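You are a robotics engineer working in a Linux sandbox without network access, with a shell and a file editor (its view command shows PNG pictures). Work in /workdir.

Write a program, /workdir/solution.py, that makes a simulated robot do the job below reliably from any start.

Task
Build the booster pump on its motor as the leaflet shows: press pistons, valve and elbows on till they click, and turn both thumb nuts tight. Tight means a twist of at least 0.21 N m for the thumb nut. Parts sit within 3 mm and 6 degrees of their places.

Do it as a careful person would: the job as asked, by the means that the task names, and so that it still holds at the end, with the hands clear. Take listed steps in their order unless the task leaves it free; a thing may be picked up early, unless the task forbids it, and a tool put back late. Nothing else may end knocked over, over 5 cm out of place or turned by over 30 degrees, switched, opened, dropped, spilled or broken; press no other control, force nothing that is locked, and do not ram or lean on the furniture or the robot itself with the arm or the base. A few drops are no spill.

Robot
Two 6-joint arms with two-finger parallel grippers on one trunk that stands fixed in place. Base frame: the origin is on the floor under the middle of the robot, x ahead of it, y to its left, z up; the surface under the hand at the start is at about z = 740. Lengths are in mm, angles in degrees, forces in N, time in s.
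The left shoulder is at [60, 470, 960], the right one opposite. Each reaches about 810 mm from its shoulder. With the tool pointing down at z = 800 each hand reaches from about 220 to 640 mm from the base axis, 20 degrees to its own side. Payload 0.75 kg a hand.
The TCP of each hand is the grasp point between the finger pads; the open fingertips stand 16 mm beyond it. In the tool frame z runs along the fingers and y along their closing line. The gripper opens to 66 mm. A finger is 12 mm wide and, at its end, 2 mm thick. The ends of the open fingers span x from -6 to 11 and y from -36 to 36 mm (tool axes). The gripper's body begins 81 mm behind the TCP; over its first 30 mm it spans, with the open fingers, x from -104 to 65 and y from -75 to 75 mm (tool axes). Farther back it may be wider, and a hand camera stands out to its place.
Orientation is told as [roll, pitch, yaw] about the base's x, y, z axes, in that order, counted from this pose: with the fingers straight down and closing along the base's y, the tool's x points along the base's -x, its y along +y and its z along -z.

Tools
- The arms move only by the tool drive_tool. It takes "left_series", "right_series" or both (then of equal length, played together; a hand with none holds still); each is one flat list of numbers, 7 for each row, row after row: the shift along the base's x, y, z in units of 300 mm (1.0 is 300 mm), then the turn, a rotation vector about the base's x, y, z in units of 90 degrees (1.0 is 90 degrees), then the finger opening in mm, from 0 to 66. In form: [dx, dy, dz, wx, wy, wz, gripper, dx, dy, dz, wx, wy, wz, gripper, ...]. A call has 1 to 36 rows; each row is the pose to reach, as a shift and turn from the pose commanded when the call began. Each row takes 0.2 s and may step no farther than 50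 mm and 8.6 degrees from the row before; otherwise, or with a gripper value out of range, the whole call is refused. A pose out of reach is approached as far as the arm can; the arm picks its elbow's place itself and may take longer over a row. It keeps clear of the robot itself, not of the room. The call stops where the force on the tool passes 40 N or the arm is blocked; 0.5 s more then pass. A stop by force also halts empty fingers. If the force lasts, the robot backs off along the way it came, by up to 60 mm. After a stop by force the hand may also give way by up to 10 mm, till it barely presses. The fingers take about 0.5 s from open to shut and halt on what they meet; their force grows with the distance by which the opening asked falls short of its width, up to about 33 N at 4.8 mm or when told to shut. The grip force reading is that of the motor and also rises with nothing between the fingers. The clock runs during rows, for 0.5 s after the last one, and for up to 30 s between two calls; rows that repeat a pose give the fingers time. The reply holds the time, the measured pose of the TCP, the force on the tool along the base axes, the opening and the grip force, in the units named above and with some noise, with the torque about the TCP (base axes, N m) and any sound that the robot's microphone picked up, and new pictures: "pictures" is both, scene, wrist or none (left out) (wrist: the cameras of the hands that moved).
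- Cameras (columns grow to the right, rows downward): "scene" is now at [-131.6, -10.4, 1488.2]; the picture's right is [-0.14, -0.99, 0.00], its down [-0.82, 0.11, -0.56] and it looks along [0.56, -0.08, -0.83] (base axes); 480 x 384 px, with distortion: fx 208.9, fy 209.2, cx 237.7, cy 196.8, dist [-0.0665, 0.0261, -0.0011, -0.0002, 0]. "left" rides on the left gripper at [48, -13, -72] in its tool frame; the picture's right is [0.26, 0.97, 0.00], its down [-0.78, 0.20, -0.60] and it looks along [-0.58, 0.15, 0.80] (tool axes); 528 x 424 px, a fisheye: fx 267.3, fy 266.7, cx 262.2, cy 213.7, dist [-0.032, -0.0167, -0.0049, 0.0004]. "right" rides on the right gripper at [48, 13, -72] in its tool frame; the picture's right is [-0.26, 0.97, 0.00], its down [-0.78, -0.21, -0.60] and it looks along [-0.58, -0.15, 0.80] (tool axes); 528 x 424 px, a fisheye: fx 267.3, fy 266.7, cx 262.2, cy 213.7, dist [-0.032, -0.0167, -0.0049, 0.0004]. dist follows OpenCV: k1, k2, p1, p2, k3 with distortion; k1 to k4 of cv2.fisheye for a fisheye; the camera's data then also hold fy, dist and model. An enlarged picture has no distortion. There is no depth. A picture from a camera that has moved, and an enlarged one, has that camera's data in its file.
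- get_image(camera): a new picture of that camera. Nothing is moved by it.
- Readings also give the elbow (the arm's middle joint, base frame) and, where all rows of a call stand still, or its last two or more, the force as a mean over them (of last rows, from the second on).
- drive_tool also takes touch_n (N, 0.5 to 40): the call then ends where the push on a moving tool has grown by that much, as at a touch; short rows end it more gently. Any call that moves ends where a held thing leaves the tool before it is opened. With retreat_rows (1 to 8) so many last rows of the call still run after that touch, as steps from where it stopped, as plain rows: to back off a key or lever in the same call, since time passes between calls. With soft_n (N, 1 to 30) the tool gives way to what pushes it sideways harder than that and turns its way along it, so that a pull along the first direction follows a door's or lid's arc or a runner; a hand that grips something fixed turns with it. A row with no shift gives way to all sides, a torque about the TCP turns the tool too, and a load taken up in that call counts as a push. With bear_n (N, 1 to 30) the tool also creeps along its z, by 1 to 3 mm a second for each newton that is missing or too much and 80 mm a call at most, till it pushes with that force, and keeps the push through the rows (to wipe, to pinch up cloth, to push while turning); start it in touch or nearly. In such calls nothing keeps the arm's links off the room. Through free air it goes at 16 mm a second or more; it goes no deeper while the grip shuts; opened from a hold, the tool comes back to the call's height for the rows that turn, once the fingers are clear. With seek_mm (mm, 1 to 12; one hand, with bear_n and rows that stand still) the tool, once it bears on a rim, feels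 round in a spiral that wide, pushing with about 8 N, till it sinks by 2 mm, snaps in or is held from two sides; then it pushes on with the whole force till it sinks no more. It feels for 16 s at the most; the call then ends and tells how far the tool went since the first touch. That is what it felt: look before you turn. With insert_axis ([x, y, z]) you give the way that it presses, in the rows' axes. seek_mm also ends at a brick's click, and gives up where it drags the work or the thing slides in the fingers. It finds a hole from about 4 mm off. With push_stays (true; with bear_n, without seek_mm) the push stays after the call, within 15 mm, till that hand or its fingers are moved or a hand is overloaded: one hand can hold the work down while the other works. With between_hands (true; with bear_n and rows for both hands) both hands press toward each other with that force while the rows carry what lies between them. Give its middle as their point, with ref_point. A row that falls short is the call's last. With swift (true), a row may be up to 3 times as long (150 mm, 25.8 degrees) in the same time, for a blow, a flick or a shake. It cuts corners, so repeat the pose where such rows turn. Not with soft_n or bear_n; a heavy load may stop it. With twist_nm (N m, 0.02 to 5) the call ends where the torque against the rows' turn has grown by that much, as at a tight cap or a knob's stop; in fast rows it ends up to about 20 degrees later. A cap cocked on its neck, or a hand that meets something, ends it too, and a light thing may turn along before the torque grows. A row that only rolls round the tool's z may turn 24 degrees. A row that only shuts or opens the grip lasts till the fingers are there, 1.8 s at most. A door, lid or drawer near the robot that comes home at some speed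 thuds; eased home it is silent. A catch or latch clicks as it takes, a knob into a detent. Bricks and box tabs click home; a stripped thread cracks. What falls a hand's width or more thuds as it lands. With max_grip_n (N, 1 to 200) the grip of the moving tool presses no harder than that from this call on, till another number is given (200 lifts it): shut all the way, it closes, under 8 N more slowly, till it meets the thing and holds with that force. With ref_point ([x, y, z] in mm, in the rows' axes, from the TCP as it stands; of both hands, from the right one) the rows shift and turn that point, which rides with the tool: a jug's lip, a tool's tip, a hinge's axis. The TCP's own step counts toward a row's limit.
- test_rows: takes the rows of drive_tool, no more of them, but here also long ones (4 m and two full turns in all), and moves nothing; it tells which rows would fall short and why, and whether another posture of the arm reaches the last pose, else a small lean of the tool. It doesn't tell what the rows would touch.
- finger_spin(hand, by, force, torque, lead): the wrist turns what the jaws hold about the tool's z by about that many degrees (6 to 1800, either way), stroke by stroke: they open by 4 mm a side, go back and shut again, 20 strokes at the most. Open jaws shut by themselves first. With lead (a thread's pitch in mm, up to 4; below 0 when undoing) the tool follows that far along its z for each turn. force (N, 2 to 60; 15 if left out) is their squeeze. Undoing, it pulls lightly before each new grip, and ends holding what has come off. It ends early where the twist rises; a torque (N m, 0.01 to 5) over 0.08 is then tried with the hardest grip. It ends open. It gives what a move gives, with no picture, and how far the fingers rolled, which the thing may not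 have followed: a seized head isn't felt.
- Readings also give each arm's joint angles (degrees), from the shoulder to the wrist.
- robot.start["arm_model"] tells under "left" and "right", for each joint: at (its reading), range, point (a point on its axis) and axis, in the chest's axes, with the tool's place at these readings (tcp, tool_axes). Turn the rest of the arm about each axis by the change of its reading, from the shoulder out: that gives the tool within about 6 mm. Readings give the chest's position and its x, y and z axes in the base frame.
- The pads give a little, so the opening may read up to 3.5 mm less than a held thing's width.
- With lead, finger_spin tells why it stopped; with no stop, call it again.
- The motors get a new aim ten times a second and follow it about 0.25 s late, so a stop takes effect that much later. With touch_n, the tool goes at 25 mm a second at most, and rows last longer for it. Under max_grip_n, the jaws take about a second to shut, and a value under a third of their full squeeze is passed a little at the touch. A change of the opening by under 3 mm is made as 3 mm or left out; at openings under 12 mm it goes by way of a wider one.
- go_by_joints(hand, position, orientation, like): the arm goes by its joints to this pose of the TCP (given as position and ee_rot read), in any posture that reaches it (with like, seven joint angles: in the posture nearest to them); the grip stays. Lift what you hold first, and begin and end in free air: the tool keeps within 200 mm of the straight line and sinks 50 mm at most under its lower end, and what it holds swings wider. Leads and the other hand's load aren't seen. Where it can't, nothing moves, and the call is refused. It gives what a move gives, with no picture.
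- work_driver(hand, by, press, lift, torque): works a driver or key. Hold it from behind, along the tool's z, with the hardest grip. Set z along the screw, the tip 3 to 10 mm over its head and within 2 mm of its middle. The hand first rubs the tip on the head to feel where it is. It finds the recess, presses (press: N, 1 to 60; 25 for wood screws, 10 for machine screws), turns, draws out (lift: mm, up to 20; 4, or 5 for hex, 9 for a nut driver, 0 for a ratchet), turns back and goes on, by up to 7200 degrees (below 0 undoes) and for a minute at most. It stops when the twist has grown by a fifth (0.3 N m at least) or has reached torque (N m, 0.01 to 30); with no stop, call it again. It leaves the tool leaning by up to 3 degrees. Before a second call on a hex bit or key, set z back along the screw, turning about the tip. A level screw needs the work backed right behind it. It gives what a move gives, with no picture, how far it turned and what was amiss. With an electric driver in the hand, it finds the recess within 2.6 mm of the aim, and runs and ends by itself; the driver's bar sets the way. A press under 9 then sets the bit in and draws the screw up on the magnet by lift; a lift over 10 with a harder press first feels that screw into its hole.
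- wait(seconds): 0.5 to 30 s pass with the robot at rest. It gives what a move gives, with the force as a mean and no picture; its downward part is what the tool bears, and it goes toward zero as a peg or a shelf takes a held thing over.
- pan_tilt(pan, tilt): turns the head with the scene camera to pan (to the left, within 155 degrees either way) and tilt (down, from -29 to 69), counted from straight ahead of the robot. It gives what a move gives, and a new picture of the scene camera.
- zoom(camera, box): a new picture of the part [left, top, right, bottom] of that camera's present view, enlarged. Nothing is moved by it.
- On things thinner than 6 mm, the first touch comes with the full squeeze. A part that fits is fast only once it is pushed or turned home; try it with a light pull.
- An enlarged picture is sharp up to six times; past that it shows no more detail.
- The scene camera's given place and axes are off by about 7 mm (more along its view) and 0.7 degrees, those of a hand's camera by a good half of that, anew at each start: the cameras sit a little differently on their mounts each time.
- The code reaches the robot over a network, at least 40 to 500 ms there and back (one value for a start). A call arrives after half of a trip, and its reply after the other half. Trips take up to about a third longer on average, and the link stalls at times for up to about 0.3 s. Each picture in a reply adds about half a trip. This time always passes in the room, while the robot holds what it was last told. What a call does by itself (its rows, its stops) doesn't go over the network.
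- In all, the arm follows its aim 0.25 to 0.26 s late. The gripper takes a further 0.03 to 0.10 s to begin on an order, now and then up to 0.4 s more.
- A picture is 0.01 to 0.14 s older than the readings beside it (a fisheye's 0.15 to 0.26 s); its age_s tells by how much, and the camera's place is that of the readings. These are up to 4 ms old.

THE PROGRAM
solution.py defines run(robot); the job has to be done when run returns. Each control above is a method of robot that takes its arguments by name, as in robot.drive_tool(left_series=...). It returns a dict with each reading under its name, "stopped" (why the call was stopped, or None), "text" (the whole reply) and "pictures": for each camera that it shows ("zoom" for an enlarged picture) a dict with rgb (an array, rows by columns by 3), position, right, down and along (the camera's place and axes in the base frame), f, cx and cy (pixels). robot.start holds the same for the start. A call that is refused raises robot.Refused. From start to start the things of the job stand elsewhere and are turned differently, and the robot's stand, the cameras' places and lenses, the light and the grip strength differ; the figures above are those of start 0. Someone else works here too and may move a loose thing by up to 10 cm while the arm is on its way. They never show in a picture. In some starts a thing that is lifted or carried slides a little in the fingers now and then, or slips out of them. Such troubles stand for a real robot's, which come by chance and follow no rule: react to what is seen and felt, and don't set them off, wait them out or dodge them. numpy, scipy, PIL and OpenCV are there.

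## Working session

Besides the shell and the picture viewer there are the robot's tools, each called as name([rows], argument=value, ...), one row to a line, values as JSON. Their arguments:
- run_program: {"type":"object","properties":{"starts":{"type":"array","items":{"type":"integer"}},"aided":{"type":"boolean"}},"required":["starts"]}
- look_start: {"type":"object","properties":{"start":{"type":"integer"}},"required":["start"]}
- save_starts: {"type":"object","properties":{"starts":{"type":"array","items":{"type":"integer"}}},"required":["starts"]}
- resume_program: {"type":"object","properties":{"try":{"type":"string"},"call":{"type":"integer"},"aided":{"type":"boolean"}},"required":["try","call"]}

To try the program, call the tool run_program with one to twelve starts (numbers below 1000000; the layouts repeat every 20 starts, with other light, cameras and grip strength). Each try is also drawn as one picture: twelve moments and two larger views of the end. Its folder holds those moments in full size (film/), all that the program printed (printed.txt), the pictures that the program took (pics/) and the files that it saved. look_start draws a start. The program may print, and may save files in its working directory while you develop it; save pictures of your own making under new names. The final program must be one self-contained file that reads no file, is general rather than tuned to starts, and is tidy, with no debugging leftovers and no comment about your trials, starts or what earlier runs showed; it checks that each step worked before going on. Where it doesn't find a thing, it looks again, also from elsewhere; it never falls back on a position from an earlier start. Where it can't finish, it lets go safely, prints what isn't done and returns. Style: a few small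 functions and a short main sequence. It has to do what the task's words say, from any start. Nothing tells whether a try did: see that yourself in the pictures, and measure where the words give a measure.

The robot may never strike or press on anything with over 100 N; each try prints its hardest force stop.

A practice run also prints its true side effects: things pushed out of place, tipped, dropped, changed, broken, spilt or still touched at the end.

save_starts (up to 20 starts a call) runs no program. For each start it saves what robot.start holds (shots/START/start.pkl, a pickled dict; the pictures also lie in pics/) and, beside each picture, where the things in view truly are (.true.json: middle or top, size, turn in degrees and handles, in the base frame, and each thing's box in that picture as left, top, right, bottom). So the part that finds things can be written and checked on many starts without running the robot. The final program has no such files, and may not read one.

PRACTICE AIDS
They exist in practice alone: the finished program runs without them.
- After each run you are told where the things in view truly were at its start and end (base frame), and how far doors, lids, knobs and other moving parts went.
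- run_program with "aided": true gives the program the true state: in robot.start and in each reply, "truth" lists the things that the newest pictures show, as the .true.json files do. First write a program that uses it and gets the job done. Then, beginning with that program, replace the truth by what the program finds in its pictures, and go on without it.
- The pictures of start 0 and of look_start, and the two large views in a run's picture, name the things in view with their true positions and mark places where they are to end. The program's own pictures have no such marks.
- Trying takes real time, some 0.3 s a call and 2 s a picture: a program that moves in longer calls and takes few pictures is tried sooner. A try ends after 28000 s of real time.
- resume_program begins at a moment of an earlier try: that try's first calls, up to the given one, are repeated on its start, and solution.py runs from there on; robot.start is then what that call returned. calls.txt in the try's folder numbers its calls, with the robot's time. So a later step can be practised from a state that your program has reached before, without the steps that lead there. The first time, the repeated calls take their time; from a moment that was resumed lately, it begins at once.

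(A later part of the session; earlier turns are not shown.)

```bash
cd /workdir; cat src/i_skills.py src/z_main.py
```

```text
# ---------------------------------------------------------------- picking and putting down

def lowest_corner(T):
    """How high the lower corner of the fingertips is with them at T."""
    return moved(T, FINGER[:2])[:, 2].min()


def pick(rig, part, grip):
    kind, arm, fingers, camera, T = part.kind, grip.arm, grip.arm.fingers, grip.arm.camera, grip.T
    depth = moved(part.T, kind.skin)[:, 2].max() - lowest_corner(part.T @ T)
    travel(rig, arm, fingers, raised(part.T @ T, 50 + depth / 2), min(ajar(grip.width) + 5, 66))
    if not rig.look(camera, part, spread((1, 1, 0), (0, 0, 4)), spread((4, 4, 1), (0, 0, 6))):
        rig.lose(part, "is not where it was")
    if kind.period < 90:
        T = at(yaw=yaw_of(inv(part.T) @ fingers.T @ inv(T))) @ T
    arm.go(fingers, raised(part.T @ T, depth + 12))
    tips = moved(fingers.T, corners_of((0, 0, -6), (6, arm.opening / 2 + 3, 6)))
    picture = camera.picture(np.vstack([rig.around(camera, part), tips]))
    if not rig.locate(picture, camera, part):
        rig.lose(part, "is not where it was")
    rig.locate(picture, camera, fingers)
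    arm.settle(fingers, raised(part.T @ T, depth + 6), 2, 3)
    rig.missed.append(part.T @ T)
    close_on(arm, part, part.T @ T, grip.width)
    rig.missed.pop()
    part.ride_on(fingers)
    part.loosen(spread(.8, 1.5))
    arm.held, arm.width, arm.as_picked, part.strayed = part, grip.width, part.local, True
    arm.go(part, at(z=45) @ part.T)


def close_on(arm, part, T, width):
    """Goes down to a grip and shuts the fingers. For a flat part they touch down first, and shut gently lest it squeeze out."""
    fingers, flat = arm.fingers, lies_flat(part)
    arm.go(fingers, raised(T, 1 + 4 * flat))
    arm.settle(fingers, raised(T, 3 * flat), 1)
    rest = arm.rest()
    if flat:
        slide(arm, fingers, T, -1.5, rest)
        arm.bear(rest, 6)
    arm.grip(0, 11 if flat else 200)
    if flat:
        arm.relax(rest)
    if not max(.3 * width if part.kind.soft else width - 4.5, 2.5) < fingers.opening < width + 2.5:
        raise Trouble(f"the {part.kind.name} is not between the fingers")


def slide(arm, frame, goal, end, rest):
    """Lowers a frame that rides on the hand to the height end over its goal, or till it meets something."""
    height = (frame.T - goal)[2, 3]
    while (frame.T - goal)[2, 3] > end + .5 and height > end - 6 and arm.load(rest) < 6:
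        height -= np.clip(((frame.T - goal)[2, 3] - end) / 2, 3, 10)
        if not arm.follow(arm.line_to(frame, at(z=height) @ goal), free=False):
            return


def lowest(part, attitude=np.eye(4)):
    """How far above its support a held part has to be let go for the fingertips to stay clear."""
    return max(0, 1 - lowest_corner(attitude @ inv(part.local)))


def let_go(arm, opening):
    arm.grip(opening)
    arm.held = None
    arm.go(arm.fingers, at(z=30) @ arm.fingers.T)


def check_hold(rig, arm, part):
    """Sees how a part sits in the fingers, where it may have slid; tells whether that is known."""
    if arm.fingers.opening < 2.5:
        arm.lose_hold()
    return arm.squashes(part) or rig.look(arm.camera, part, spread(1, 2), spread(4, 9))


def easiest_place(rig, arm, part, places):
    """Where to set a held part down, upright if it can be. One that dangles is set down as it was picked up."""
    points = obstacles(rig, part)
    for part.local in (part.local, arm.as_picked):
        turns = [best_turn(arm, part.kind, place, inv(part.local), 30, ajar(arm.width), points) for place in places]
        total, T = least(((total + tilt_of(T), T) for total, T in turns), (np.inf, None))
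        if total < np.inf:
            return T
    raise Trouble(f"there is no place to put the {part.kind.name} down")


def put_down(rig, arm, part, places):
    """Sets a held part on the mat at one of some places."""
    check_hold(rig, arm, part)
    T = easiest_place(rig, arm, part, places)
    travel(rig, arm, part, at(z=30) @ T)
    arm.settle(part, at(z=18) @ T, 2)
    rest, end = arm.rest(), lowest(part, at(z=-TABLE_Z) @ T)
    slide(arm, part, T, end - 1, rest)
    arm.relax(rest)
    if (part.T - T)[2, 3] > end + 10:
        rig.clutter = np.vstack([rig.clutter, T[:2, 3]])
        raise Trouble(f"the {part.kind.name} does not reach the mat")
    part.put(None, at(*(part.T - T)[:2, 3]) @ T, spread((2, 2, .7), (.2, .2, 3)))
    let_go(arm, min(ajar(arm.width) + 5, 66))


def fetch(rig, part, goal, entry):
    """Gets a part into a hand that can bring it to its goal, if need be by way of the mat; gives that arm."""
    for arm in rig.arms:
        if arm.held is part:
            return arm
    for _ in range(5):
        grip, place = plan_route(rig, part, goal, entry)
        arm, away = grip.arm, (part.T - rig.motor.T)[:2, 3]
        crossing = place is not None or norm(away) < 200 or (arm is rig.left) == (away[1] < 0)
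        (park if crossing else watch)(rig, rig.other(arm))
        pick(rig, part, grip)
        if place is None:
            return arm
        put_down(rig, arm, part, [place])
    raise Trouble(f"no hand can bring the {part.kind.name} to the pump")


# ---------------------------------------------------------------- fitting parts

def measure(rig, arm, part, support, goal):
    """Looks with both hands at a part and at its place; gives the cameras that saw the part, with their pictures."""
    points = np.vstack([moved(part.T, part.kind.skin), moved(goal, part.kind.skin)])
    points = corners_of((points.min(0) + points.max(0)) / 2, np.ptp(points, axis=0) / 2)
    pictures = [(each.camera, each.camera.picture(points, 15)) for each in (arm, rig.other(arm))]
    things = [part] * (not arm.squashes(part)) + [support] + [rig.motor] * (support is not rig.motor)
    return [(camera, picture) for camera, picture in pictures if [rig.locate(picture, camera, thing) for thing in things][0]]


def slid(shift):
    """The doubt about a thing that may have slid on the table."""
    return spread((shift, shift, 0), (0, 0, min(shift, 2 + .4 * shift)))


def check_motor(rig, arm):
    """Looks where the motor is, if need be from more than one side. Only a good fit shows that it has stayed put."""
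    for turn, shift, enough in ((0, .15, .68), (0, 5, .57), (0, 15, .5), (-25, 15, .5), (-25, 35, .5), (25, 15, .5)):
        watch(rig, arm, turn)
        if rig.look(arm.camera, rig.motor, slid(shift), enough=enough):
            return
    raise Trouble("the motor is not where it was")


def enter(arm, part, goal, entry, depth):
    """Lowers a held part lightly, centred over its goal, to a depth under entry; gives the last readings in free air."""
    blocked, before, rest = 0, 0, arm.rest()
    for _ in range(16):
        *aside, height = (part.T - goal)[:3, 3]
        if entry + 1.5 < height < before - 1:
            rest = arm.rest()
        blocked, before = blocked + (arm.load(rest) > 4.5), height
        if height < entry - depth or blocked > 2:
            break
        sink = max(height - entry - 2, 2.5 if norm(aside) < .7 or height < entry else .3)
        arm.nudge(part, at(z=height - min(sink, .7 * (6 - arm.load(rest)))) @ goal, .5)
    return rest


def is_guided(rig, arm, part, support, goal, entry):
    """Whether a held part has got onto what guides it. A plate may have met one stud and tipped in the fingers."""
    if (part.T - goal)[2, 3] > entry - 2.5:
        return False
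    if part.kind.is_plate:
        part.loosen(spread(.5, 3))
        measure(rig, arm, part, support, part.T)
    return moved(inv(goal) @ part.T, [[x * part.kind.is_plate, 0, 0] for x in STUDS])[:, 2].max() < entry - 2


def bring_over(rig, arm, part, support, seat, entry):
    """Carries a held part over its seat; gives that of the seat's like poses which suits the arm best."""
    check_hold(rig, arm, part)
    total, T = best_turn(arm, part.kind, support.T @ seat, inv(part.local), entry + 10, ajar(arm.width), obstacles(rig, part))
    if total == np.inf:
        raise Trouble(f"the {part.kind.name} sits too far askew in the fingers")
    turned = inv(support.T) @ T
    travel(rig, arm, part, at(z=max(entry + 26, floor(rig, T[:3, 3]) - T[2, 3])) @ T)
    check_motor(rig, rig.other(arm))
    arm.go(part, at(z=entry + 26) @ support.T @ turned)
    return turned


def line_up(rig, arm, part, support, seat, entry):
    """Brings a held part close over the studs or the peg that will guide it, looking on the way."""
    part.loosen(spread(.8, 1.8))
    for height in (15, 7):
        over = at(z=entry + height) @ support.T @ seat
        arm.go(part, over)
        arm.settle(part, over, 2.5)
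        if not (measure(rig, arm, part, support, at(z=-height - part.kind.height) @ over) or check_hold(rig, arm, part)):
            raise Trouble(f"the {part.kind.name} is not to be seen in the fingers")


def press(arm, rest, most, done):
    """Presses straight down, harder and harder, till done."""
    for load in (*range(6, most, 4), most, most):
        if done():
            break
        arm.bear(rest, load)


def put_on(rig, arm, part, support, seat, entry):
    """Seats a held part and lets it go; tells whether it was felt to go home.

    A small part may be a tight fit from the first millimetre on. A rubber plate catches on the studs where a hand holds it
    against them, so it is left to slide down by itself.
    """
    kind, turned = part.kind, bring_over(rig, arm, part, support, seat, entry)

    def gap():
        return (part.T - support.T @ turned)[2, 3] - lowest(part)

    for aside in [(0, 0)] * 2 + list(1.2 * compass(90)):
        line_up(rig, arm, part, support, turned, entry)
        rest = enter(arm, part, at(*aside) @ support.T @ turned, entry, 5.5 if kind.is_plate else 2.5)
        press(arm, rest, 30, lambda: kind.is_plate or abs(gap() - entry) > 2.5)
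        guided = is_guided(rig, arm, part, support, support.T @ turned, entry)
        if guided and not (kind.is_plate and kind.soft):
            slide(arm, part, support.T @ turned, lowest(part), rest)
            press(arm, rest, 14 if kind.is_plate else 30, lambda: rig.clicked if kind.clicks else gap() < 1)
        arm.relax(rest)
        if guided and (kind.is_plate or gap() < 6):
            felt = rig.clicked if kind.clicks else gap() < 2
            part.put(support, seat, spread(1, 1))
            let_go(arm, ajar(arm.width))
            return felt
        rig.motor.loosen(slid(1))
    raise Trouble(f"the {kind.name} does not go on")


def height_over_seat(rig, arm, part, support, seat, about):
    """Looks how far a part on the pump lies above its seat, given a guess; None if it is not seen there.

    All plates have the same outline, so their colour must be right too, in each view that shows it.
    """
    tilt = 1 + about // 4
    part.put(support, seat @ at(z=about), spread((.8, .8, max(2.5, .6 * about)), (tilt, tilt, 3 if part.kind.period > 90 else 8)))
    seen = measure(rig, arm, part, support, part.T)
    height = (part.local - seat)[2, 3]
    if part.kind.is_plate:
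        paints = [picture.painted(part.kind.paint, part.seen_from(camera)[0], rig.hiders(camera, part)) for camera, picture in seen]
        return height if height > -.8 and min(filter(None, paints), default=0) > .2 else None
    return height if seen and height > -3 else None


def push_home(rig, part):
    """Presses on a part that sits too high with the shut fingertips; gives the arm that did it."""
    top, points = moved(part.T, [0, 25 * part.kind.is_plate, part.kind.height]), obstacles(rig, part)
    poses = [(arm, lean, at(*top, arm.linkage.heading(top) + turn) @ grip_pose(lean, 0))
             for arm, lean, turn in itertools.product(rig.arms, LEANS, range(-60, 61, 20))]
    _, arm, T = least((cost(arm, T, 20, 0, points) + (lean / 15) ** 2, arm, T) for arm, lean, T in poses)
    watch(rig, rig.other(arm))
    travel(rig, arm, arm.fingers, at(z=25) @ T, 0)
    arm.settle(arm.fingers, at(z=14) @ T, 2)
    arm.settle(arm.fingers, at(z=6) @ T, .8)
    rest = arm.rest()
    slide(arm, arm.fingers, T, -2, rest)
    press(arm, rest, 34, lambda: rig.clicked)
    arm.relax(rest)
    arm.go(arm.fingers, at(z=30) @ arm.fingers.T)
    arm.grip(66)
    return arm


def check_seat(rig, arm, part, support, seat, entry, felt):
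    """Makes sure that a part is on its seat, and presses it home if it is not."""
    for pushes in range(4):
        for about in (1, 1) if felt else (1, 1, entry / 2):
            height = height_over_seat(rig, arm, part, support, seat, about)
            if height is not None:
                break
            watch(rig, arm)
        if height is None and not felt:
            rig.lose(part, "is not on the pump")
        if height is None or (rig.clicked or pushes and height < 1 if part.kind.clicks else height < 2.3):
            part.expect(support, seat @ at(yaw=yaw_of(inv(seat) @ part.local)), spread((.6, .6, .15), (.1, .1, 99)))
            return
        arm = push_home(rig, part)
    raise Trouble(f"the {part.kind.name} does not go home")


def mount(rig, part, support, seat, entry):
    """Fits a part, going on from wherever it is. One that got lost over its seat is first looked for there."""
    if part.parent is support or part in rig.lost and norm((part.T - support.T @ seat)[:2, 3]) < 25:
        check_motor(rig, rig.left)
        watch(rig, rig.right)
        if part in rig.lost and any(height_over_seat(rig, rig.right, part, support, seat, about) is not None for about in (1, entry / 2)):
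            rig.regain(part)
        if part in rig.parts:
            return check_seat(rig, rig.right, part, support, seat, entry, False)
        part.ride_on(None)
    if part in rig.lost:
        recover(rig, part)
    arm, rig.clicked = fetch(rig, part, support.T @ seat, entry), False
    check_seat(rig, arm, part, support, seat, entry, put_on(rig, arm, part, support, seat, entry))
# ---------------------------------------------------------------- the job

def leaflet(facing):
    """The steps: a part's kind, what it goes on, its seat there, and how far above that it is first guided."""
    return [(BEARING, MOTOR, at(), 10.7), (WOBBLE, MOTOR, at(z=4), 8), (HOUSING, MOTOR, at(), STUD_TIP),
            (DIAPHRAGM, MOTOR, at(z=20), STUD_TIP - 20), *((PISTON, DIAPHRAGM, at(x, y, 3), 6) for x, y in PEGS),
            (VALVE_PLATE, MOTOR, at(z=23), STUD_TIP - 23), (VALVE, VALVE_PLATE, at(z=15), 6),
            (GASKET, MOTOR, at(z=38), STUD_TIP - 38), (HEAD, MOTOR, at(z=40), STUD_TIP - 40),
            *((NUT, MOTOR, at(x, 0, NUT_SEAT + THREAD), STUD_TIP - NUT_SEAT - THREAD) for x in STUDS),
            *((ELBOW, HEAD, at(0, y, 24, facing), 13.3) for y in SPIGOTS)]


def get_ready(rig):
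    find(rig)
    for arm in rig.arms:
        see_fingers(rig, arm)
        calibrate(rig, arm)
    rig.clutter = clutter(rig.overview, rig.scene, rig.motor)


def attempt(action, *arguments):
    """Does something; tells whether it went without trouble."""
    try:
        action(*arguments)
        return True
    except Trouble as trouble:
        print(f"Trouble: {trouble}.")
        return False


def withdraw(rig, arm):
    """Lifts a hand clear of its work: with what it holds level, or else with its fingers opened a little."""
    if arm.held and check_hold(rig, arm, arm.held) and tilt_of(arm.held.T) < 12:
        x, y, z = place = arm.held.T[:3, 3]
        arm.go(arm.held, at(x, y, max(z, floor(rig, place)), yaw_of(arm.held.T)))
    elif not arm.held and arm.fingers.T[2, 3] < floor(rig, arm.fingers.T[:3, 3]) - 7:
        let_go(arm, min(arm.fingers.opening + 10, 66))


def set_aside(rig, arm):
    if arm.held:
        park(rig, rig.other(arm))
        put_down(rig, arm, arm.held, free_places(rig, arm.held, arm.held.kind.attitudes, 8))


def stand_back(rig):
    """Gets both hands empty and clear. One that is hindered tries again after the other has gone."""
    for _ in range(4):
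        if all([attempt(action, rig, arm) for action in (withdraw, set_aside, park) for arm in rig.arms]):
            return


def persist(rig, action, *arguments):
    """Does something; after trouble it stands back and tries again. Tells whether it worked."""
    for _ in range(6):
        if attempt(action, rig, *arguments):
            return True
        stand_back(rig)
    return False


def do_step(rig, kind, on, seat, entry):
    part = next(part for part in rig.parts + rig.lost if part.kind is kind and part.parent is None)
    support = next(part for part in rig.parts + rig.lost if part.kind is on)
    return persist(rig, screw_on if kind is NUT else mount, part, support, seat, entry)


def run(robot):
    rig = Rig(robot)
    ready = persist(rig, get_ready)
    steps = leaflet(facing=180 * (rig.label < 0))
    while ready and steps and do_step(rig, *steps[0]):
        steps.pop(0)
    stand_back(rig)
    print("Not done: " + ", ".join(kind.name for kind, *_ in steps) + "." if steps else "The pump is built.")
```

```bash
cd /workdir; cat src/j_nuts.py; cat dev/j1.py; cat dev/hooks.py; cat dev/x3.py; cat dev/lg.sh; cat dev/ed.py
```

```text
# ---------------------------------------------------------------- turning the nuts

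NUT_SEAT, THREAD, PITCH = 58, 6.6, 1
NUT_OPEN, NUT_GRIP_Z, OVER_NUT, LIGHT_GRIP = 42, 5.5, 11, 6
DRAGGING, TIGHT = .1, .38


def sweep(rig, arm, nut, lean):
    """The longest clockwise run of headings over which the fingers can hold a nut."""
    grip, points, low = grip_pose(lean, NUT_GRIP_Z), obstacles(rig, nut), moved(rig.motor.T, [*nut.local[:2, 3], NUT_SEAT])
    headings = arm.linkage.heading(low) + np.arange(150, -151, -7.5)

    def is_free(heading):
        T = at(*low, heading) @ grip
        return cost(arm, T, THREAD, NUT_OPEN, points) < 9 and joints_at(arm, at(z=THREAD + OVER_NUT) @ T)[2] > 38

    runs = itertools.groupby(headings, is_free)
    return max((list(run) for free, run in runs if free), key=len, default=[])


def is_threaded(nut):
    return isinstance(nut.parent, Part) and nut.local[2, 3] < NUT_SEAT + THREAD - .8


def nearly_down(nut):
    return nut.local[2, 3] < NUT_SEAT + 2.5


def check_nut(rig, arm, nut):
    """Looks where a nut is now; the motor may have shifted under it."""
    nut.loosen(spread((0, 0, .3), (0, 0, 8)))
    for shift in (.3, 1, 3):
        rig.motor.loosen(slid(shift))
        picture = arm.camera.picture(moved(nut.T, corners_of((0, 0, 0), (24, 24, 14))))
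        if rig.locate(picture, arm.camera, nut):
            rig.locate(picture, arm.camera, next(part for part in rig.parts if part.kind is HEAD))
            return
    if not is_threaded(nut):
        rig.lose(nut, "has come off its stud")
    raise Trouble("the thumb nut is not where it was")


def plan_turning(rig, nut):
    """The arm, its grip and the headings of a stroke: long strokes count, and a small lean."""
    sweeps = [(arm, lean, sweep(rig, arm, nut, lean)) for arm, lean in itertools.product(rig.arms, np.arange(0, 56, 5))]
    _, arm, lean, headings = least((lean / 3.5 - min(len(run), 28) - 99 * (len(run) > 8), arm, lean, run) for arm, lean, run in sweeps)
    if len(headings) < 5:
        raise Trouble("no hand has room to turn the thumb nut")
    return arm, grip_pose(lean, NUT_GRIP_Z), np.array(headings)


def around_nut(nut, grip, heading, rise=0):
    return at(*nut.T[:3, 3] + [0, 0, rise], heading) @ grip


def arc(arm, nut, grip, headings, rise):
    return [arm.joints_for(arm.fingers, around_nut(nut, grip, heading, rise)) for heading in headings]


def reach_for(rig, arm, nut, grip, heading):
    """Looks at a nut from just above it, and brings the open fingers down round it."""
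    check_nut(rig, arm, nut)
    arm.settle(arm.fingers, around_nut(nut, grip, heading, OVER_NUT), 3)
    arm.go(arm.fingers, around_nut(nut, grip, heading, 2))
    arm.settle(arm.fingers, around_nut(nut, grip, heading), 1.5, 3)


def turn_lightly(arm, nut, grip, headings):
    """One stroke with a grip that slips once the nut is down, keeping level with it; tells whether it began to drag.

    Till the thread has taken, the hand leans on the nut a little, lest it lift it off.
    """
    arm.grip(0, LIGHT_GRIP)
    arm.trim_lead()
    rise, level, stride = (-1, (0, 0), 5 if nearly_down(nut) else 9) if is_threaded(nut) else (-4.5, (-6, -1), 4)
    for stations in np.array_split(headings[1:], 1 + (len(headings) - 1) // stride):
        if not arm.follow(arc(arm, nut, grip, stations, rise), free=False):
            return False
        *aside, height = (arm.fingers.T - around_nut(nut, grip, stations[-1]))[:3, 3]
        if nearly_down(nut) and (arm.twist > DRAGGING or norm(aside) > 6):
            return True
        rise -= np.clip(.8 * (height - np.clip(height, *level)), -2.5, 3.5)
    return False


def turn_firmly(arm, nut, grip, headings):
    """A short stroke with the full grip, in smaller steps as the twist grows; tells whether the nut got tight."""
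    arm.grip(0)
    arm.trim_lead()
    heading, end = headings[0], max(headings[-1], headings[0] - 100)
    while heading > end:
        heading -= 3 if arm.twist > 1.5 * DRAGGING else 7
        if not arm.follow(arc(arm, nut, grip, [heading], -.5), free=False):
            return False
        if arm.twist > TIGHT:
            return True
    return False


def turn_back(arm, nut, grip, headings):
    """Opens the fingers and goes back above the nut to the beginning of a stroke."""
    arm.grip(NUT_OPEN)
    turned = max((headings[0] - yaw_of(arm.fingers.T @ inv(grip)) + 30) % 360 - 30, 0)
    nut.local = nut.local @ at(z=-min(.8 * PITCH * turned / 360, nut.local[2, 3] - NUT_SEAT))
    arm.go(arm.fingers, at(z=OVER_NUT) @ arm.fingers.T)
    arm.trim_lead()
    arm.move(arc(arm, nut, grip, headings[headings >= headings[0] - turned][::-1], OVER_NUT))


def tighten(rig, nut):
    """Runs a nut down lightly till it drags or sinks no more, then turns it on firmly till it is tight."""
    check_motor(rig, rig.left)
    arm, grip, headings = plan_turning(rig, nut)
    park(rig, rig.other(arm))
    travel(rig, arm, arm.fingers, around_nut(nut, grip, headings[0], 22), NUT_OPEN)
    turns, heights, firm = np.ptp(headings) / 360, [], False
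    for _ in range(int(2 * THREAD / PITCH / turns) + 12):
        reach_for(rig, arm, nut, grip, headings[0])
        heights.append(nut.local[2, 3])
        lately = heights[:-int(np.ceil(1 / turns))][-1:]
        firm = firm and nearly_down(nut) or any(height - heights[-1] < .3 * PITCH for height in lately)
        if not firm:
            firm = turn_lightly(arm, nut, grip, headings)
        elif turn_firmly(arm, nut, grip, headings):
            let_go(arm, NUT_OPEN)
            rig.motor.loosen(slid(4))
            if nearly_down(nut):
                return
            raise Trouble("the thumb nut jams before it is down")
        turn_back(arm, nut, grip, headings)
    raise Trouble("the thumb nut does not get tight")


def screw_on(rig, nut, *place):
    if not is_threaded(nut):
        mount(rig, nut, *place)
    tighten(rig, nut)
from lib import *
def load(run):
    f=open(glob.glob(f'/workdir/runs/{run}*/replies.pkl')[0],'rb');L=[]
    while 1:
        try: L.append(pickle.load(f))
        except EOFError: return L
def rp(o,s): return pose(Rotation.from_euler('xyz',o[s+'_ee_rot'],degrees=True).as_matrix(),o[s+'_position'])@DOWN
def series(run,side):
    L=load(run);lk=Linkage([60,470 if side=='left' else -470,960]);out=[]
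    C=rp(L[0][2],side);C[:3,:3]=DOWN[:3,:3]
    for i,(n,kw,o) in enumerate(L):
        if side+'_position' not in o: continue
        rows=kw.get(side+'_series');path=[]
        if rows:
            for r in np.reshape(rows,(-1,7)):
                path.append(pose(Rotation.from_rotvec(r[3:6]*90,degrees=True).as_matrix()@C[:3,:3],C[:3,3]+r[:3]*300))
            C=path[-1]
        q=lk.inverse(rp(o,side));J=lk.jacobian(q);R=lk.forward(q)[:3,:3]
        tau=np.degrees((R@J[:3]).T@o[side+'_ft_force'])/1000+(R@J[3:]).T@o[side+'_torque']
        out.append(dict(i=i,t=o['clock'],q=q,c=lk.inverse(C),n=len(path),tau=tau,name=n))
    return out
if __name__=='__main__':
    S=series('009',sys.argv[1])
    for a,b in zip(S,S[1:]):
        if int(sys.argv[2])<=b['i']<=int(sys.argv[3]):
            print(b['i'],f"{b['t']-a['t']:.1f} n{b['n']}",' | '.join(f"{b['c'][j]-a['c'][j]:5.2f} {b['q'][j]-a['q'][j]:5.2f} {b['c'][j]-b['q'][j]:5.2f} {b['tau'][j]:5.1f}" for j in (0,1,2,4)))
def zoompic(L,i):
    p=L[i][2]['pictures']['zoom'];return Picture(cv2.imdecode(p['rgb'],1),p['f'],p['cx'],p['cy'])
class _UU(pickle.Unpickler):
    def find_class(s,m,n): return globals()[n] if n in globals() and m not in('numpy','collections') and not m.startswith('numpy') else super().find_class(m,n)
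    def persistent_load(s,i):
        if i=='robot': return None
        if i[0]=='C': return globals()[i[1:]]
        k=next(k for k in KINDS if k.name==i[1:]);return k if i[0]=='K' else k.solids
def loadfits(run):
    f=open(glob.glob(f'/workdir/runs/{run}*/fits.pkl')[0],'rb');L=[]
    while 1:
        try: L.append(_UU(f).load())
        except EOFError: return L
def state(run,i): return _UU(open(glob.glob(f'/workdir/runs/{run}*/state_{i}.pkl')[0],'rb')).load()[0]

# ================= dev hooks
import pickle, time, traceback, os, sys, io
np.set_printoptions(precision=2, suppress=True, linewidth=250)
CFG = dict(stop=99, resume=None, draw=True)
#CFG
_S = dict(calls=0, pic=None, n=0, clock=0, t0=time.time())
_log = open('log.txt', 'w', buffering=1)
_fits = open('fits.pkl', 'wb')
def LOG(*a): print(f"[{_S['calls']}]", *a, file=_log)
def F(v, p=1): return '(' + ' '.join(f'{x:.{p}f}' for x in np.ravel(v)) + ')'
class Rec:
    def __init__(s, robot): s.r = robot; s.start = robot.start; s.Refused = robot.Refused; s.f = open('replies.pkl', 'wb'); s.dump('start', {}, robot.start)
    def dump(s, name, kw, o):
        o2 = dict(o); o2['pictures'] = {k: {**p, 'rgb': cv2.imencode('.png', np.asarray(p['rgb']), [cv2.IMWRITE_PNG_COMPRESSION, 1])[1]} for k, p in (o.get('pictures') or {}).items()}
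        pickle.dump((name, kw, o2), s.f); s.f.flush()
    def __getattr__(s, name):
        def f(**kw):
            o = getattr(s.r, name)(**kw); _S['calls'] += 1; _S['clock'] = o.get('clock', _S['clock']); s.dump(name, kw, o)
            if o.get('truth'): _S['truth'] = o['truth']
            if o.get('stopped'): LOG('STOPPED', o['stopped'])
            for k in o:
                if any(w in k for w in ('sound', 'reach', 'heard', 'short', 'micro')): LOG('KEY', k, o[k])
            for l in o['text'].split('\n'):
                if any(w in l for w in ('click', 'thud', 'crack', 'slid', 'left the')): LOG('TEXT', l)
            return o
        return f
def wrap_(owner, name, before=None, after=None):
    g = owner if isinstance(owner, dict) else None
    if g is not None and name not in g: return
    if g is None and not hasattr(owner, name): return
    orig = g[name] if g is not None else getattr(owner, name)
    def f(*a, **k):
        b = before(*a, **k) if before else None
        r = orig(*a, **k)
        if after: after(r, b, *a, **k)
        return r
    if g is not None: g[name] = f
    else: setattr(owner, name, f)
def nm(t): return t.kind.name if hasattr(t, 'kind') else type(t).__name__
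def _flush():
    if _S['pic'] is not None and CFG['draw']: cv2.imwrite(f"fit_{_S['picn']:04d}.jpg", _S['im'][..., ::-1], [cv2.IMWRITE_JPEG_QUALITY, 88])
def _overlay(pic, solids, T, others):
    if pic is not _S['pic']: _S['pic'] = pic; _S['picn'] = getattr(pic, 'number', _S['calls']); _S['im'] = pic.image.clip(0, 255).astype(np.uint8)
    P, t = pic.outline(solids, T, others)
    if len(P):
        uv, n = pic.project(P, t, T); close = max(1, .2 * pic.f / T[2, 3]); d, g = pic.nearest_edges(uv, n, 2 * close)
        for u, ok in zip(uv, (g > 0) & (abs(d) < close)): cv2.circle(_S['im'], tuple((u * 16).astype(int).tolist()), 16, (0, 255, 0) if ok else (255, 0, 0), -1, cv2.LINE_AA, 4)
    _flush(); return len(P)
wrap_(Picture, '__init__', after=lambda r, b, s, *a, **k: setattr(s, 'number', _S['calls']))
wrap_(Picture, 'fit', after=lambda r, b, s, solids, T, cov, others=(): _S.update(fit=(r, solids, T, cov, others)))
def _loc(r, b, rig, pic, cam, thing, *a, **k):
    if 'fit' not in _S: return
    fit, solids, T, cov, others = _S.pop('fit'); n = _overlay(pic, solids, fit.T, others)
    if r and hasattr(thing, 'kind'): _P(_fits).dump((pic.number, thing.kind, fit.T, fit.share, others)); _fits.flush()
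    d = untwist(inv(T) @ fit.T); d[:3] = thing.T[:3, :3] @ d[:3]
    LOG(f"  fit p{pic.number} {cam.name:5} {nm(thing):13} {'ok ' if r else 'BAD'} sh {fit.share:.2f} me {fit.merit:.2f} n {n} d", F(d), 'sd', F(np.sqrt(np.diag(cov))), f'{time.time() - b:.1f}s')
wrap_(Rig, 'locate', before=lambda *a, **k: time.time(), after=_loc)
def _line(r, b, arm, frame, T, *a, **k): _S['aim'] = (frame, T)
wrap_(Arm, 'nudge', before=lambda arm, frame, T, *a: _line(0, 0, arm, frame, T)); wrap_(Arm, 'line_to', after=_line); wrap_(Arm, 'swing_to', after=_line)
def _send(r, b, arm, aims, **k):
    s = ''
    if _S.get('aim'):
        fr, T = _S.pop('aim'); s = f"{nm(fr)} to {F(T[:3, 3])} err {F((fr.T - T)[:3, 3])} rot {F(untwist(fr.T @ inv(T))[3:])}"
    else: s = f"tips {F(arm.fingers.T[:3, 3])}"
    LOG(f"{arm.side[0].upper()} t{_S['clock']:.0f} n{len(aims)}", s, 'F', F(arm.force), 'M', arm.twist, f'g {arm.fingers.opening}', 'q', F(arm.joints.read, 0), k or '')
wrap_(Arm, 'send', after=_send)
G = globals()
wrap_(G, 'plan_route', before=lambda *a: time.time(), after=lambda r, b, rig, part, *a, **k: LOG('plan', r[0].arm.side, nm(part), f'w{r[0].width} lean {180 - tilt_of(r[0].T):.0f} heading {yaw_of(r[0].T @ DOWN):.0f} world lean {180 - tilt_of(part.T @ r[0].T):.0f}', '' if r[1] is None else f'via {F(r[1][:3, 3], 0)} tilt {tilt_of(r[1]):.0f}', f'{time.time() - b:.0f}s'))
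wrap_(G, 'height_over_seat', after=lambda r, b, rig, arm, part, support, seat, about: LOG('SEAT', nm(part), about, r if r is None else F(untwist(inv(seat) @ part.local))))
wrap_(G, 'examine', after=lambda r, b, rig, part, spot: LOG('EXAMINE', r, nm(part), F(spot, 0), F(part.T[:3, 3]), f'tilt {tilt_of(part.T):.0f}'))
wrap_(G, 'search', after=lambda r, b, pic, cam, kind, att, level, place, extent, doubt: doubt[3] > 2 and LOG('  search', f'p{pic.number}', kind.name, f'tilt {tilt_of(att):.0f}', *(f'{s:.2f}/{f.share:.2f}{F((cam @ f.T)[:3, 3], 0)}' for s, f in sorted(r, key=lambda e: -e[0])[:2])))
wrap_(G, 'turn_lightly', after=lambda r, b, *a: r and LOG('DRAG'))
wrap_(G, 'is_guided', after=lambda r, b, rig, arm, part, support, goal, entry: LOG('GUIDED', r, nm(part), F(untwist(inv(goal) @ part.T) - [0, 0, entry, 0, 0, 0])))
wrap_(G, 'put_on', after=lambda r, b, *a: LOG('felt', r))
wrap_(G, 'check_nut', after=lambda r, b, rig, arm, nut: LOG('nut', F(nut.local[:3, 3]), F(yaw_of(nut.local) % (360 / 14)), 'motor', F(untwist(rig.motor.T))))
wrap_(G, 'turn_firmly', after=lambda r, b, arm, nut, grip, headings: LOG('FIRM', r, arm.twist))
wrap_(G, 'adopt', after=lambda r, b, rig, pic, cam, part, T: LOG('found', cam.name, nm(part), F(part.T[:3, 3], 0), F(yaw_of(part.T), 0)))
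wrap_(Picture, 'painted', after=lambda r, b, s, paint, T, others=(): others and LOG('paint', f'{r:.2f}'))
_print = print
def print(*a, **k):
    if 'file' not in k: _print(f"[{_S['calls']}] PRINT", *a, file=_log)
    _print(*a, **k)
wrap_(G, 'calibrate', after=lambda r, b, rig, arm: LOG('offsets', F(arm.joints.offsets, 2), 'label', rig.label, 'motor', F(untwist(rig.motor.T), 1)))
for _n in 'enter slide pick bring_over line_up let_go press measure put_down push_home tighten stand_back find recover'.split():
    wrap_(G, _n, before=lambda *a, _n=_n, **k: LOG('--', _n) if _n != 'travel' else None)
class _P(pickle.Pickler):
    def persistent_id(s, o):
        if isinstance(o, Rec): return 'robot'
        if isinstance(o, Kind): return 'K' + o.name
        if isinstance(o, type) and G.get(o.__name__) is o and o.__module__ == Rig.__module__: return 'C' + o.__name__
        if isinstance(o, list):
            for k in G.values():
                if isinstance(k, Kind) and k.solids is o: return 'S' + k.name
class _U(pickle.Unpickler):
    def persistent_load(s, i):
        if i == 'robot': return s.robot
        if i[0] == 'C': return G[i[1:]]
        k = next(k for k in G.values() if isinstance(k, Kind) and k.name == i[1:]); return k if i[0] == 'K' else k.solids
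def checkpoint(rig, i):
    with open(f'state_{i}.pkl', 'wb') as f: _P(f).dump((rig, _S['calls']))
    LOG(f'==== checkpoint {i} real {time.time() - _S["t0"]:.0f}s')
    for p in rig.parts:
        if p.parent is not None or p is rig.motor: LOG('     ', nm(p), F(untwist(inv(rig.motor.T) @ p.T if p is not rig.motor else p.T)))
def run(robot):
    robot = Rec(robot)
    try:
        if CFG['resume']:
            u = _U(open(f"/workdir/runs/{CFG['resume'][0]}/state_{CFG['resume'][1]}.pkl", 'rb')); u.robot = robot; rig, _S['calls'] = u.load(); first = CFG['resume'][1]
        else:
            rig = Rig(robot); first = 0
            if not persist(rig, get_ready): return
        _S['rig'] = rig
        if 'pre' in G: pre(rig)
        STEPS = leaflet(180 * (rig.label < 0))
        for i in range(min(first, len(STEPS)), len(STEPS) + 1):
            checkpoint(rig, i)
            if i >= min(CFG['stop'], len(STEPS)): break
            LOG('==== step', i, STEPS[i][0].name, f"t{_S['clock']:.0f}")
            if not do_step(rig, *STEPS[i]): print('FAILED at step', i, STEPS[i][0].name); break
        if 'extra' in G: extra(rig)
        stand_back(rig)
    except Exception as e:
        LOG(traceback.format_exc()); print('EXC', repr(e)[:300])

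# ---- gasket grip experiment
_X = dict(force=200, place=None)
_grip = Arm.grip
def grip_(arm, opening, force=200): return _grip(arm, opening, _X['force'] if opening == 0 else force)
Arm.grip = grip_
def cycle(rig, part, lean):
    if part in rig.lost: recover(rig, part)
    points = obstacles(rig, part); flat = lies_flat(part); rnd = _X['rnd']
    places = free_places(rig, part, [np.eye(4)], 2)
    grips = [Grip(h.cost * .3 + rnd.uniform(0, 1), arm, h.frame @ grip_pose(lean, 0 if flat else GASKET.grip_z), h.width) for h in GASKET.holds for arm in rig.arms]
    tot = [(g.cost + best_turn(g.arm, GASKET, part.T, g.T, 40, 18, points)[0], g) for g in grips]
    tot = sorted([t for t in tot if t[0] < np.inf], key=lambda t: t[0])[:5]
    c, g = least(((c + min(best_turn(g.arm, GASKET, p, g.T, 30, 16, points)[0] for p in places), g) for c, g in tot), (np.inf, None))
    if c == np.inf: LOG('RES none', lean); return
    turned = best_turn(g.arm, GASKET, part.T, g.T, 40, 18, points)[1]; head = yaw_of(g.T @ DOWN); g = g._replace(T=inv(part.T) @ turned @ g.T); arm = g.arm
    tag = f"RES {'flat' if flat else 'stand'} {arm.side[0]} lean {lean} head {head:.0f} f {_X['force']}"; res = []
    park(rig, rig.other(arm))
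    try:
        pick(rig, part, g); first = part.local.copy()
        def note():
            ok = check_hold(rig, arm, part); res.append(f"{arm.fingers.opening}{'' if ok else '?'}{F(untwist(inv(first) @ part.local)[2:], 0)}")
        note()
        _, T = least(best_turn(arm, GASKET, p, inv(part.local), 30, 13, points) for p in places)
        travel(rig, arm, part, at(z=200) @ T)
        for d in ((0, 30 if arm is rig.left else -30, 10), (0, 0, -15), (0, 0, -30)): arm.go(part, at(*d) @ at(z=200) @ T)
        rig.call('wait', seconds=3); note()
        put_down(rig, arm, part, [T])
    except Trouble as t:
        LOG(tag, *res, 'TROUBLE', t); stand_back(rig); return
    LOG(tag, *res)
def extra(rig):
    part = next(p for p in rig.parts if p.kind is GASKET); _X['rnd'] = rnd = np.random.default_rng(int(rig.motor.T[0, 3])); t0 = time.time()
    for lean in (45, 40, 30, 15):
        if not part.strayed: attempt(cycle, rig, part, lean)
    for lean, _X['force'] in [(l, f) for l in (30, 30, 40, 30, 15, 30, 30) for f in rnd.permutation([200, 14, 7]).tolist()]:
        if time.time() - t0 > 1400: break
        attempt(cycle, rig, part, lean)
#!/bin/bash
# lg.sh run from to : compact log
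awk -v a=$2 -v b=$3 '{n=$1; gsub(/[\[\]]/,"",n); if ((n+0>=a && n+0<=b) || $1 !~ /^\[/) print}' /workdir/runs/$1*/log.txt | sed -E 's/ q \([^)]*\)//; s/ M \([^)]*\)//; s/ [0-9.]+s$//; s/\{.max_grip_n.: 200\}//; s/ sd \(.*//; s/ n[0-9]+ / /' | cut -c1-${4:-150}
import glob
def path(f): return '/workdir/'+f if '/' in f else glob.glob(f'/workdir/src/{f}*.py')[0]
def sub(f,a,b,n=1):
    f=path(f);s=open(f).read();assert a in s,(f,a);assert n==0 or s.count(a)==n,(f,a,s.count(a));open(f,'w').write(s.replace(a,b))
def between(f,a,b,new):
    f=path(f);s=open(f).read();i=s.index(a);j=s.index(b,i+1) if b else len(s);open(f,'w').write(s[:i]+new+s[j:])
```

```bash
cd /workdir; ls -d runs/044* | head -20; df -h /workdir | tail -1; free -m
```

```text
runs/044_start144
runs/044_start145
runs/044_start147
runs/044_start150
runs/044_start152
runs/044_start156
runs/044_start157
runs/044_start159
/dev/vda        252G   49G   33G  60% /
               total        used        free      shared  buff/cache   available
Mem:            3984         359        2941          13         937        3625
Swap:              0           0           0
```

```bash
cd /workdir; bash dev/lg.sh 044_start156 440 500 190 | head -120
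```

```text
[440] R t716 outlet valve to (517.3 -20.3 895.6) err (0.1 -1.1 0.3) rot (-0.4 0.2 -0.0) F (-1.8 -3.0 0.8) M 0.0 g 11.8 
[441] R t718 outlet valve to (517.3 -20.3 895.6) err (0.4 -1.0 0.1) rot (-0.4 0.2 -0.0) F (-3.0 -2.7 0.8) M 0.02 g 11.8 
[442] R t719 outlet valve to (517.3 -20.3 895.4) err (0.7 0.1 -1.9) rot (-0.3 0.2 0.0) F (-2.2 -3.5 -0.3) M 0.0 g 11.8 
[443] R t720 outlet valve to (517.3 -20.3 891.0) err (1.3 1.5 3.0) rot (0.1 0.1 0.0) F (-2.5 -2.7 2.1) M 0.0 g 11.8 
[444] R t721 outlet valve to (517.3 -20.3 891.5) err (0.3 -0.0 1.1) rot (-0.3 0.4 -0.0) F (-1.9 -0.1 1.0) M 0.02 g 11.8 
[444] -- press
[444] GUIDED True outlet valve (0.2 0.2 -2.9 -0.5 0.1 -0.0)
[444] -- slide
[445] R t722 outlet valve to (517.3 -20.3 889.6) err (0.3 0.1 0.7) rot (0.0 0.0 -0.0) F (4.5 4.6 5.4) M 0.01 g 11.8 
[446] R t723 outlet valve to (517.3 -20.3 886.6) err (1.0 0.5 3.7) rot (0.1 -0.5 0.0) F (-0.2 0.0 8.2) M -0.03 g 11.8 
[446] -- press
[447] R t724 tips (519.7 -18.8 896.1) F (-5.3 -5.8 3.2) M -0.01 g 11.8 
[448] R t725 tips (519.7 -18.9 896.1) F (-4.2 -4.2 7.5) M 0.02 g 11.8 
[449] R t727 tips (519.6 -19.2 895.9) F (2.6 2.1 14.8) M 0.0 g 11.8 
[450] KEY heard snap
[450] R t728 tips (519.5 -19.4 895.0) F (-1.6 -1.4 15.5) M -0.01 g 11.8 
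[451] R t729 tips (518.8 -19.5 894.9) F (-0.8 -1.3 0.6) M 0.01 g 11.8 
[451] -- let_go
[452] R t730 tips (518.6 -19.7 894.9) F (-2.6 -3.5 0.2) M 0.01 g 16.8 
[453] R t732 Fingers to (518.6 -19.7 924.9) err (-1.1 -1.7 -9.4) rot (-1.0 0.8 -0.1) F (-1.0 -1.2 -1.0) M 0.02 g 16.8 
[453] felt True
[453] -- measure
[455]   fit p454 right outlet valve  ok  sh 0.86 me 0.86 n 125 d (-0.4 -0.1 -0.1 -0.2 0.1 1.3)
[455]   fit p454 right valve plate   ok  sh 0.65 me 0.64 n 113 d (0.4 0.3 -0.1 0.1 -0.1 -0.1)
[455]   fit p454 right motor         BAD sh 0.00 me 0.00 n 0 d (-0.0 0.0 0.0 -0.0 -0.0 -0.0)
[455]   fit p455 left  outlet valve  ok  sh 0.76 me 0.76 n 126 d (0.1 -0.1 -0.0 -0.1 -0.0 0.0)
[455]   fit p455 left  valve plate   ok  sh 0.91 me 0.90 n 255 d (-0.4 -0.1 0.3 0.1 -0.0 -0.1)
[455]   fit p455 left  motor         ok  sh 0.83 me 0.82 n 169 d (0.0 0.0 -0.2 -0.0 -0.0 0.1)
[455] SEAT outlet valve 1 (-0.1 0.0 0.2 -0.3 0.1 1.2)
[455] ==== checkpoint 10 real
[455]       motor (517.2 -20.2 851.1 -0.2 -0.1 90.3)
[455]       drive housing (0.3 -0.3 0.2 0.1 0.0 -1.5)
[455]       valve plate (-0.2 -0.2 23.5 0.1 -0.0 -0.1)
[455]       wobble plate (0.1 0.6 4.1 0.0 0.0 0.0)
[455]       piston (-11.4 -11.0 23.5 0.0 0.0 0.1)
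[455]       piston (-11.6 10.8 23.3 0.0 0.0 2.6)
[455]       piston (10.9 -10.9 23.5 0.0 0.0 1.0)
[455]       piston (10.5 11.0 23.3 0.0 0.0 0.6)
[455]       diaphragm (-0.3 0.1 20.0 0.0 0.0 0.3)
[455]       outlet valve (-0.2 -0.3 38.6 0.1 -0.0 1.2)
[455]       cam bearing (0.0 0.1 0.4 -0.0 -0.0 0.7)
[455] ==== step 10 head gasket t732
[455] plan left head gasket w6.2 lean 35 heading 14 world lean 35 
[456] R t736 Fingers to (517.4 -21.4 944.9) err (0.5 -0.0 -3.4) rot (-0.0 -0.1 0.0) F (-1.9 -3.2 -1.5) M 0.07 g 16.8 
[457] R t741 Fingers to (381.0 -132.2 1017.3) err (4.0 4.7 16.0) rot (0.7 -0.2 0.4) F (3.4 3.6 1.9) M -0.04 g 66.1 
[457] -- pick
[458] L t745 Fingers to (512.3 165.4 868.8) err (-2.6 -2.1 4.5) rot (-0.2 -2.3 -1.0) F (-1.5 3.1 0.8) M -0.01 g 17.6 
[459] L t748 Fingers to (512.3 165.4 803.0) err (0.9 0.3 0.3) rot (0.1 -0.4 0.1) F (-1.6 2.0 0.7) M 0.05 g 17.6 
[460]   fit p460 left  head gasket   ok  sh 0.97 me 0.97 n 229 d (-0.4 -0.5 0.1 -0.0 -0.1 0.0)
[461] L t750 Fingers to (512.0 165.0 768.8) err (1.7 0.9 0.1) rot (-0.0 -0.4 0.3) F (-0.4 0.0 2.2) M 0.06 g 17.6 
[462]   fit p462 left  head gasket   ok  sh 0.98 me 0.97 n 202 d (0.2 -0.1 -0.1 0.0 -0.1 -0.1)
[462]   fit p462 left  Fingers       ok  sh 0.88 me 0.88 n 174 d (0.0 -0.1 0.0 -0.1 0.0 -0.0)
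[463] L t752 Fingers to (512.1 165.0 762.8) err (-1.0 -0.2 0.2) rot (-0.1 0.5 -0.2) F (-1.7 2.2 1.3) M 0.02 g 17.6 
[464] L t753 Fingers to (512.1 165.0 750.3) err (0.7 0.7 2.1) rot (-0.1 -0.2 0.4) F (-1.3 1.1 1.8) M 0.08 g 17.6 
[465] L t754 Fingers to (512.1 165.0 749.3) err (0.2 0.9 1.3) rot (0.1 -0.1 0.2) F (-1.6 2.0 1.1) M 0.01 g 17.6 
[466] L t756 tips (512.5 164.8 750.4) F (-1.4 1.8 4.4) M 0.17 g 4.5 
[467] L t758 head gasket to (502.7 188.3 797.0) err (-3.5 1.2 -10.1) rot (0.7 1.4 -0.4) F (1.5 -1.5 -3.1) M -0.04 g 4.5 
[467] -- bring_over
[468]   fit p468 left  head gasket   ok  sh 0.93 me 0.92 n 114 d (1.2 -0.2 -0.4 2.2 -0.0 -1.8)
[469] L t760 head gasket to (501.1 189.1 832.3) err (0.4 -1.9 -0.9) rot (-0.3 -0.0 0.1) F (0.8 -0.9 -2.4) M -0.09 g 4.5 
[470] STOPPED stopped in row 24 (left hand): the held thing left the tool; the commanded pose is now the measured one
[470] TEXT stopped in row 24 (left hand): the held thing left the tool; the commanded pose is now the measured one
[470] PRINT Trouble: the head gasket slipped out of the fingers.
[470] -- stand_back
[472] L t774 Fingers to (380.0 470.0 990.0) err (4.9 -2.6 19.6) rot (0.4 -1.4 -0.9) F (2.9 0.1 1.1) M -0.01 g 65.5 
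[473] R t778 Fingers to (380.0 -470.0 990.0) err (1.0 -2.4 1.1) rot (-0.6 -0.0 -0.6) F (4.2 -0.3 1.6) M 0.03 g 66.1 
[474] L t783 Fingers to (384.6 102.4 1018.5) err (2.1 4.2 -6.1) rot (0.5 0.1 0.7) F (-2.0 1.9 0.0) M 0.06 g 65.5 
[475]   fit p475 left  motor         ok  sh 0.71 me 0.70 n 414 d (-0.4 0.4 0.1 0.0 -0.1 0.0)
[476] R t788 Fingers to (381.0 -132.3 1017.3) err (-3.3 -1.5 -4.3) rot (-0.2 0.5 0.3) F (-2.8 -2.1 -1.3) M 0.0 g 66.1 
[476] -- measure
[478]   fit p477 right head gasket   ok  sh 0.74 me 0.73 n 205 d (0.1 -0.1 -2.2 0.2 0.1 -0.6)
[478]   fit p477 right motor         ok  sh 0.72 me 0.71 n 329 d (0.5 0.7 -0.2 0.0 -0.1 -0.1)
[478]   fit p478 left  head gasket   ok  sh 0.67 me 0.66 n 206 d (0.3 0.0 0.1 0.0 -0.1 0.1)
[478]   fit p478 left  motor         ok  sh 0.65 me 0.63 n 320 d (0.3 -0.6 0.1 -0.0 0.1 0.0)
[478] paint 0.12
[478] paint 0.12
[478] SEAT head gasket 1 None
[478] -- measure
[480]   fit p479 right head gasket   ok  sh 0.73 me 0.72 n 207 d (0.1 -0.4 -18.9 0.1 0.2 -0.5)
[480]   fit p479 right motor         ok  sh 0.70 me 0.70 n 285 d (0.3 0.2 -0.2 0.0 -0.0 0.0)
[480]   fit p480 left  head gasket   ok  sh 0.69 me 0.69 n 206 d (0.3 0.2 -0.4 -0.0 -0.2 0.1)
[480]   fit p480 left  motor         ok  sh 0.67 me 0.66 n 278 d (0.1 -0.1 -0.0 -0.0 0.0 0.0)
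[480] paint 0.13
[480] paint 0.13
[480] SEAT head gasket 17.75 None
[480] -- recover
[481] L t797 Fingers to (380.0 470.0 990.0) err (1.8 -6.8 5.8) rot (-0.7 -0.7 -1.1) F (2.0 0.0 -0.1) M -0.01 g 65.5 
[482] R t802 Fingers to (380.0 -470.0 990.0) err (3.3 -3.5 1.4) rot (-0.4 -0.6 -0.4) F (3.5 -0.2 0.1) M 0.02 g 66.1 
[490]   search p490 head gasket tilt 0 0.40/0.46(717 -12 745) 0.36/0.50(716 -22 744)
[491] R t815 Fingers to (508.5 -11.1 944.9) err (-4.2 4.9 -4.6) rot (0.4 -0.1 0.4) F (-3.6 -6.4 0.0) M 0.1 g 66.1 
[492] R t817 Fingers to (508.5 -11.1 877.1) err (-5.4 9.1 15.5) rot (0.5 -1.6 1.7) F (-6.9 -2.8 11.5) M -0.16 g 66.1 
[493]   search p493 head gasket tilt 0 0.15/0.95(851 19 724) 0.13/1.00(857 21 721)
[493] EXAMINE False head gasket (717 -12 746) (517.4 -20.2 887.5) tilt 0
[494] R t821 Fingers to (503.2 -2.1 944.9) err (4.7 -11.5 -27.5) rot (-1.7 2.1 -1.7) F (0.8 1.0 -1.8) M 0.1 g 66.1 
[495] R t822 Fingers to (507.9 -13.6 944.9) err (-0.1 -0.2 -0.1) rot (0.0 -0.1 0.1) F (0.4 0.1 -2.3) M 0.02 g 66.1 
[496] R t828 Fingers to (380.0 -470.0 990.0) err (5.7 0.7 16.4) rot (0.4 -1.3 0.7) F (3.7 0.6 -0.2) M 0.01 g 66.1 
```

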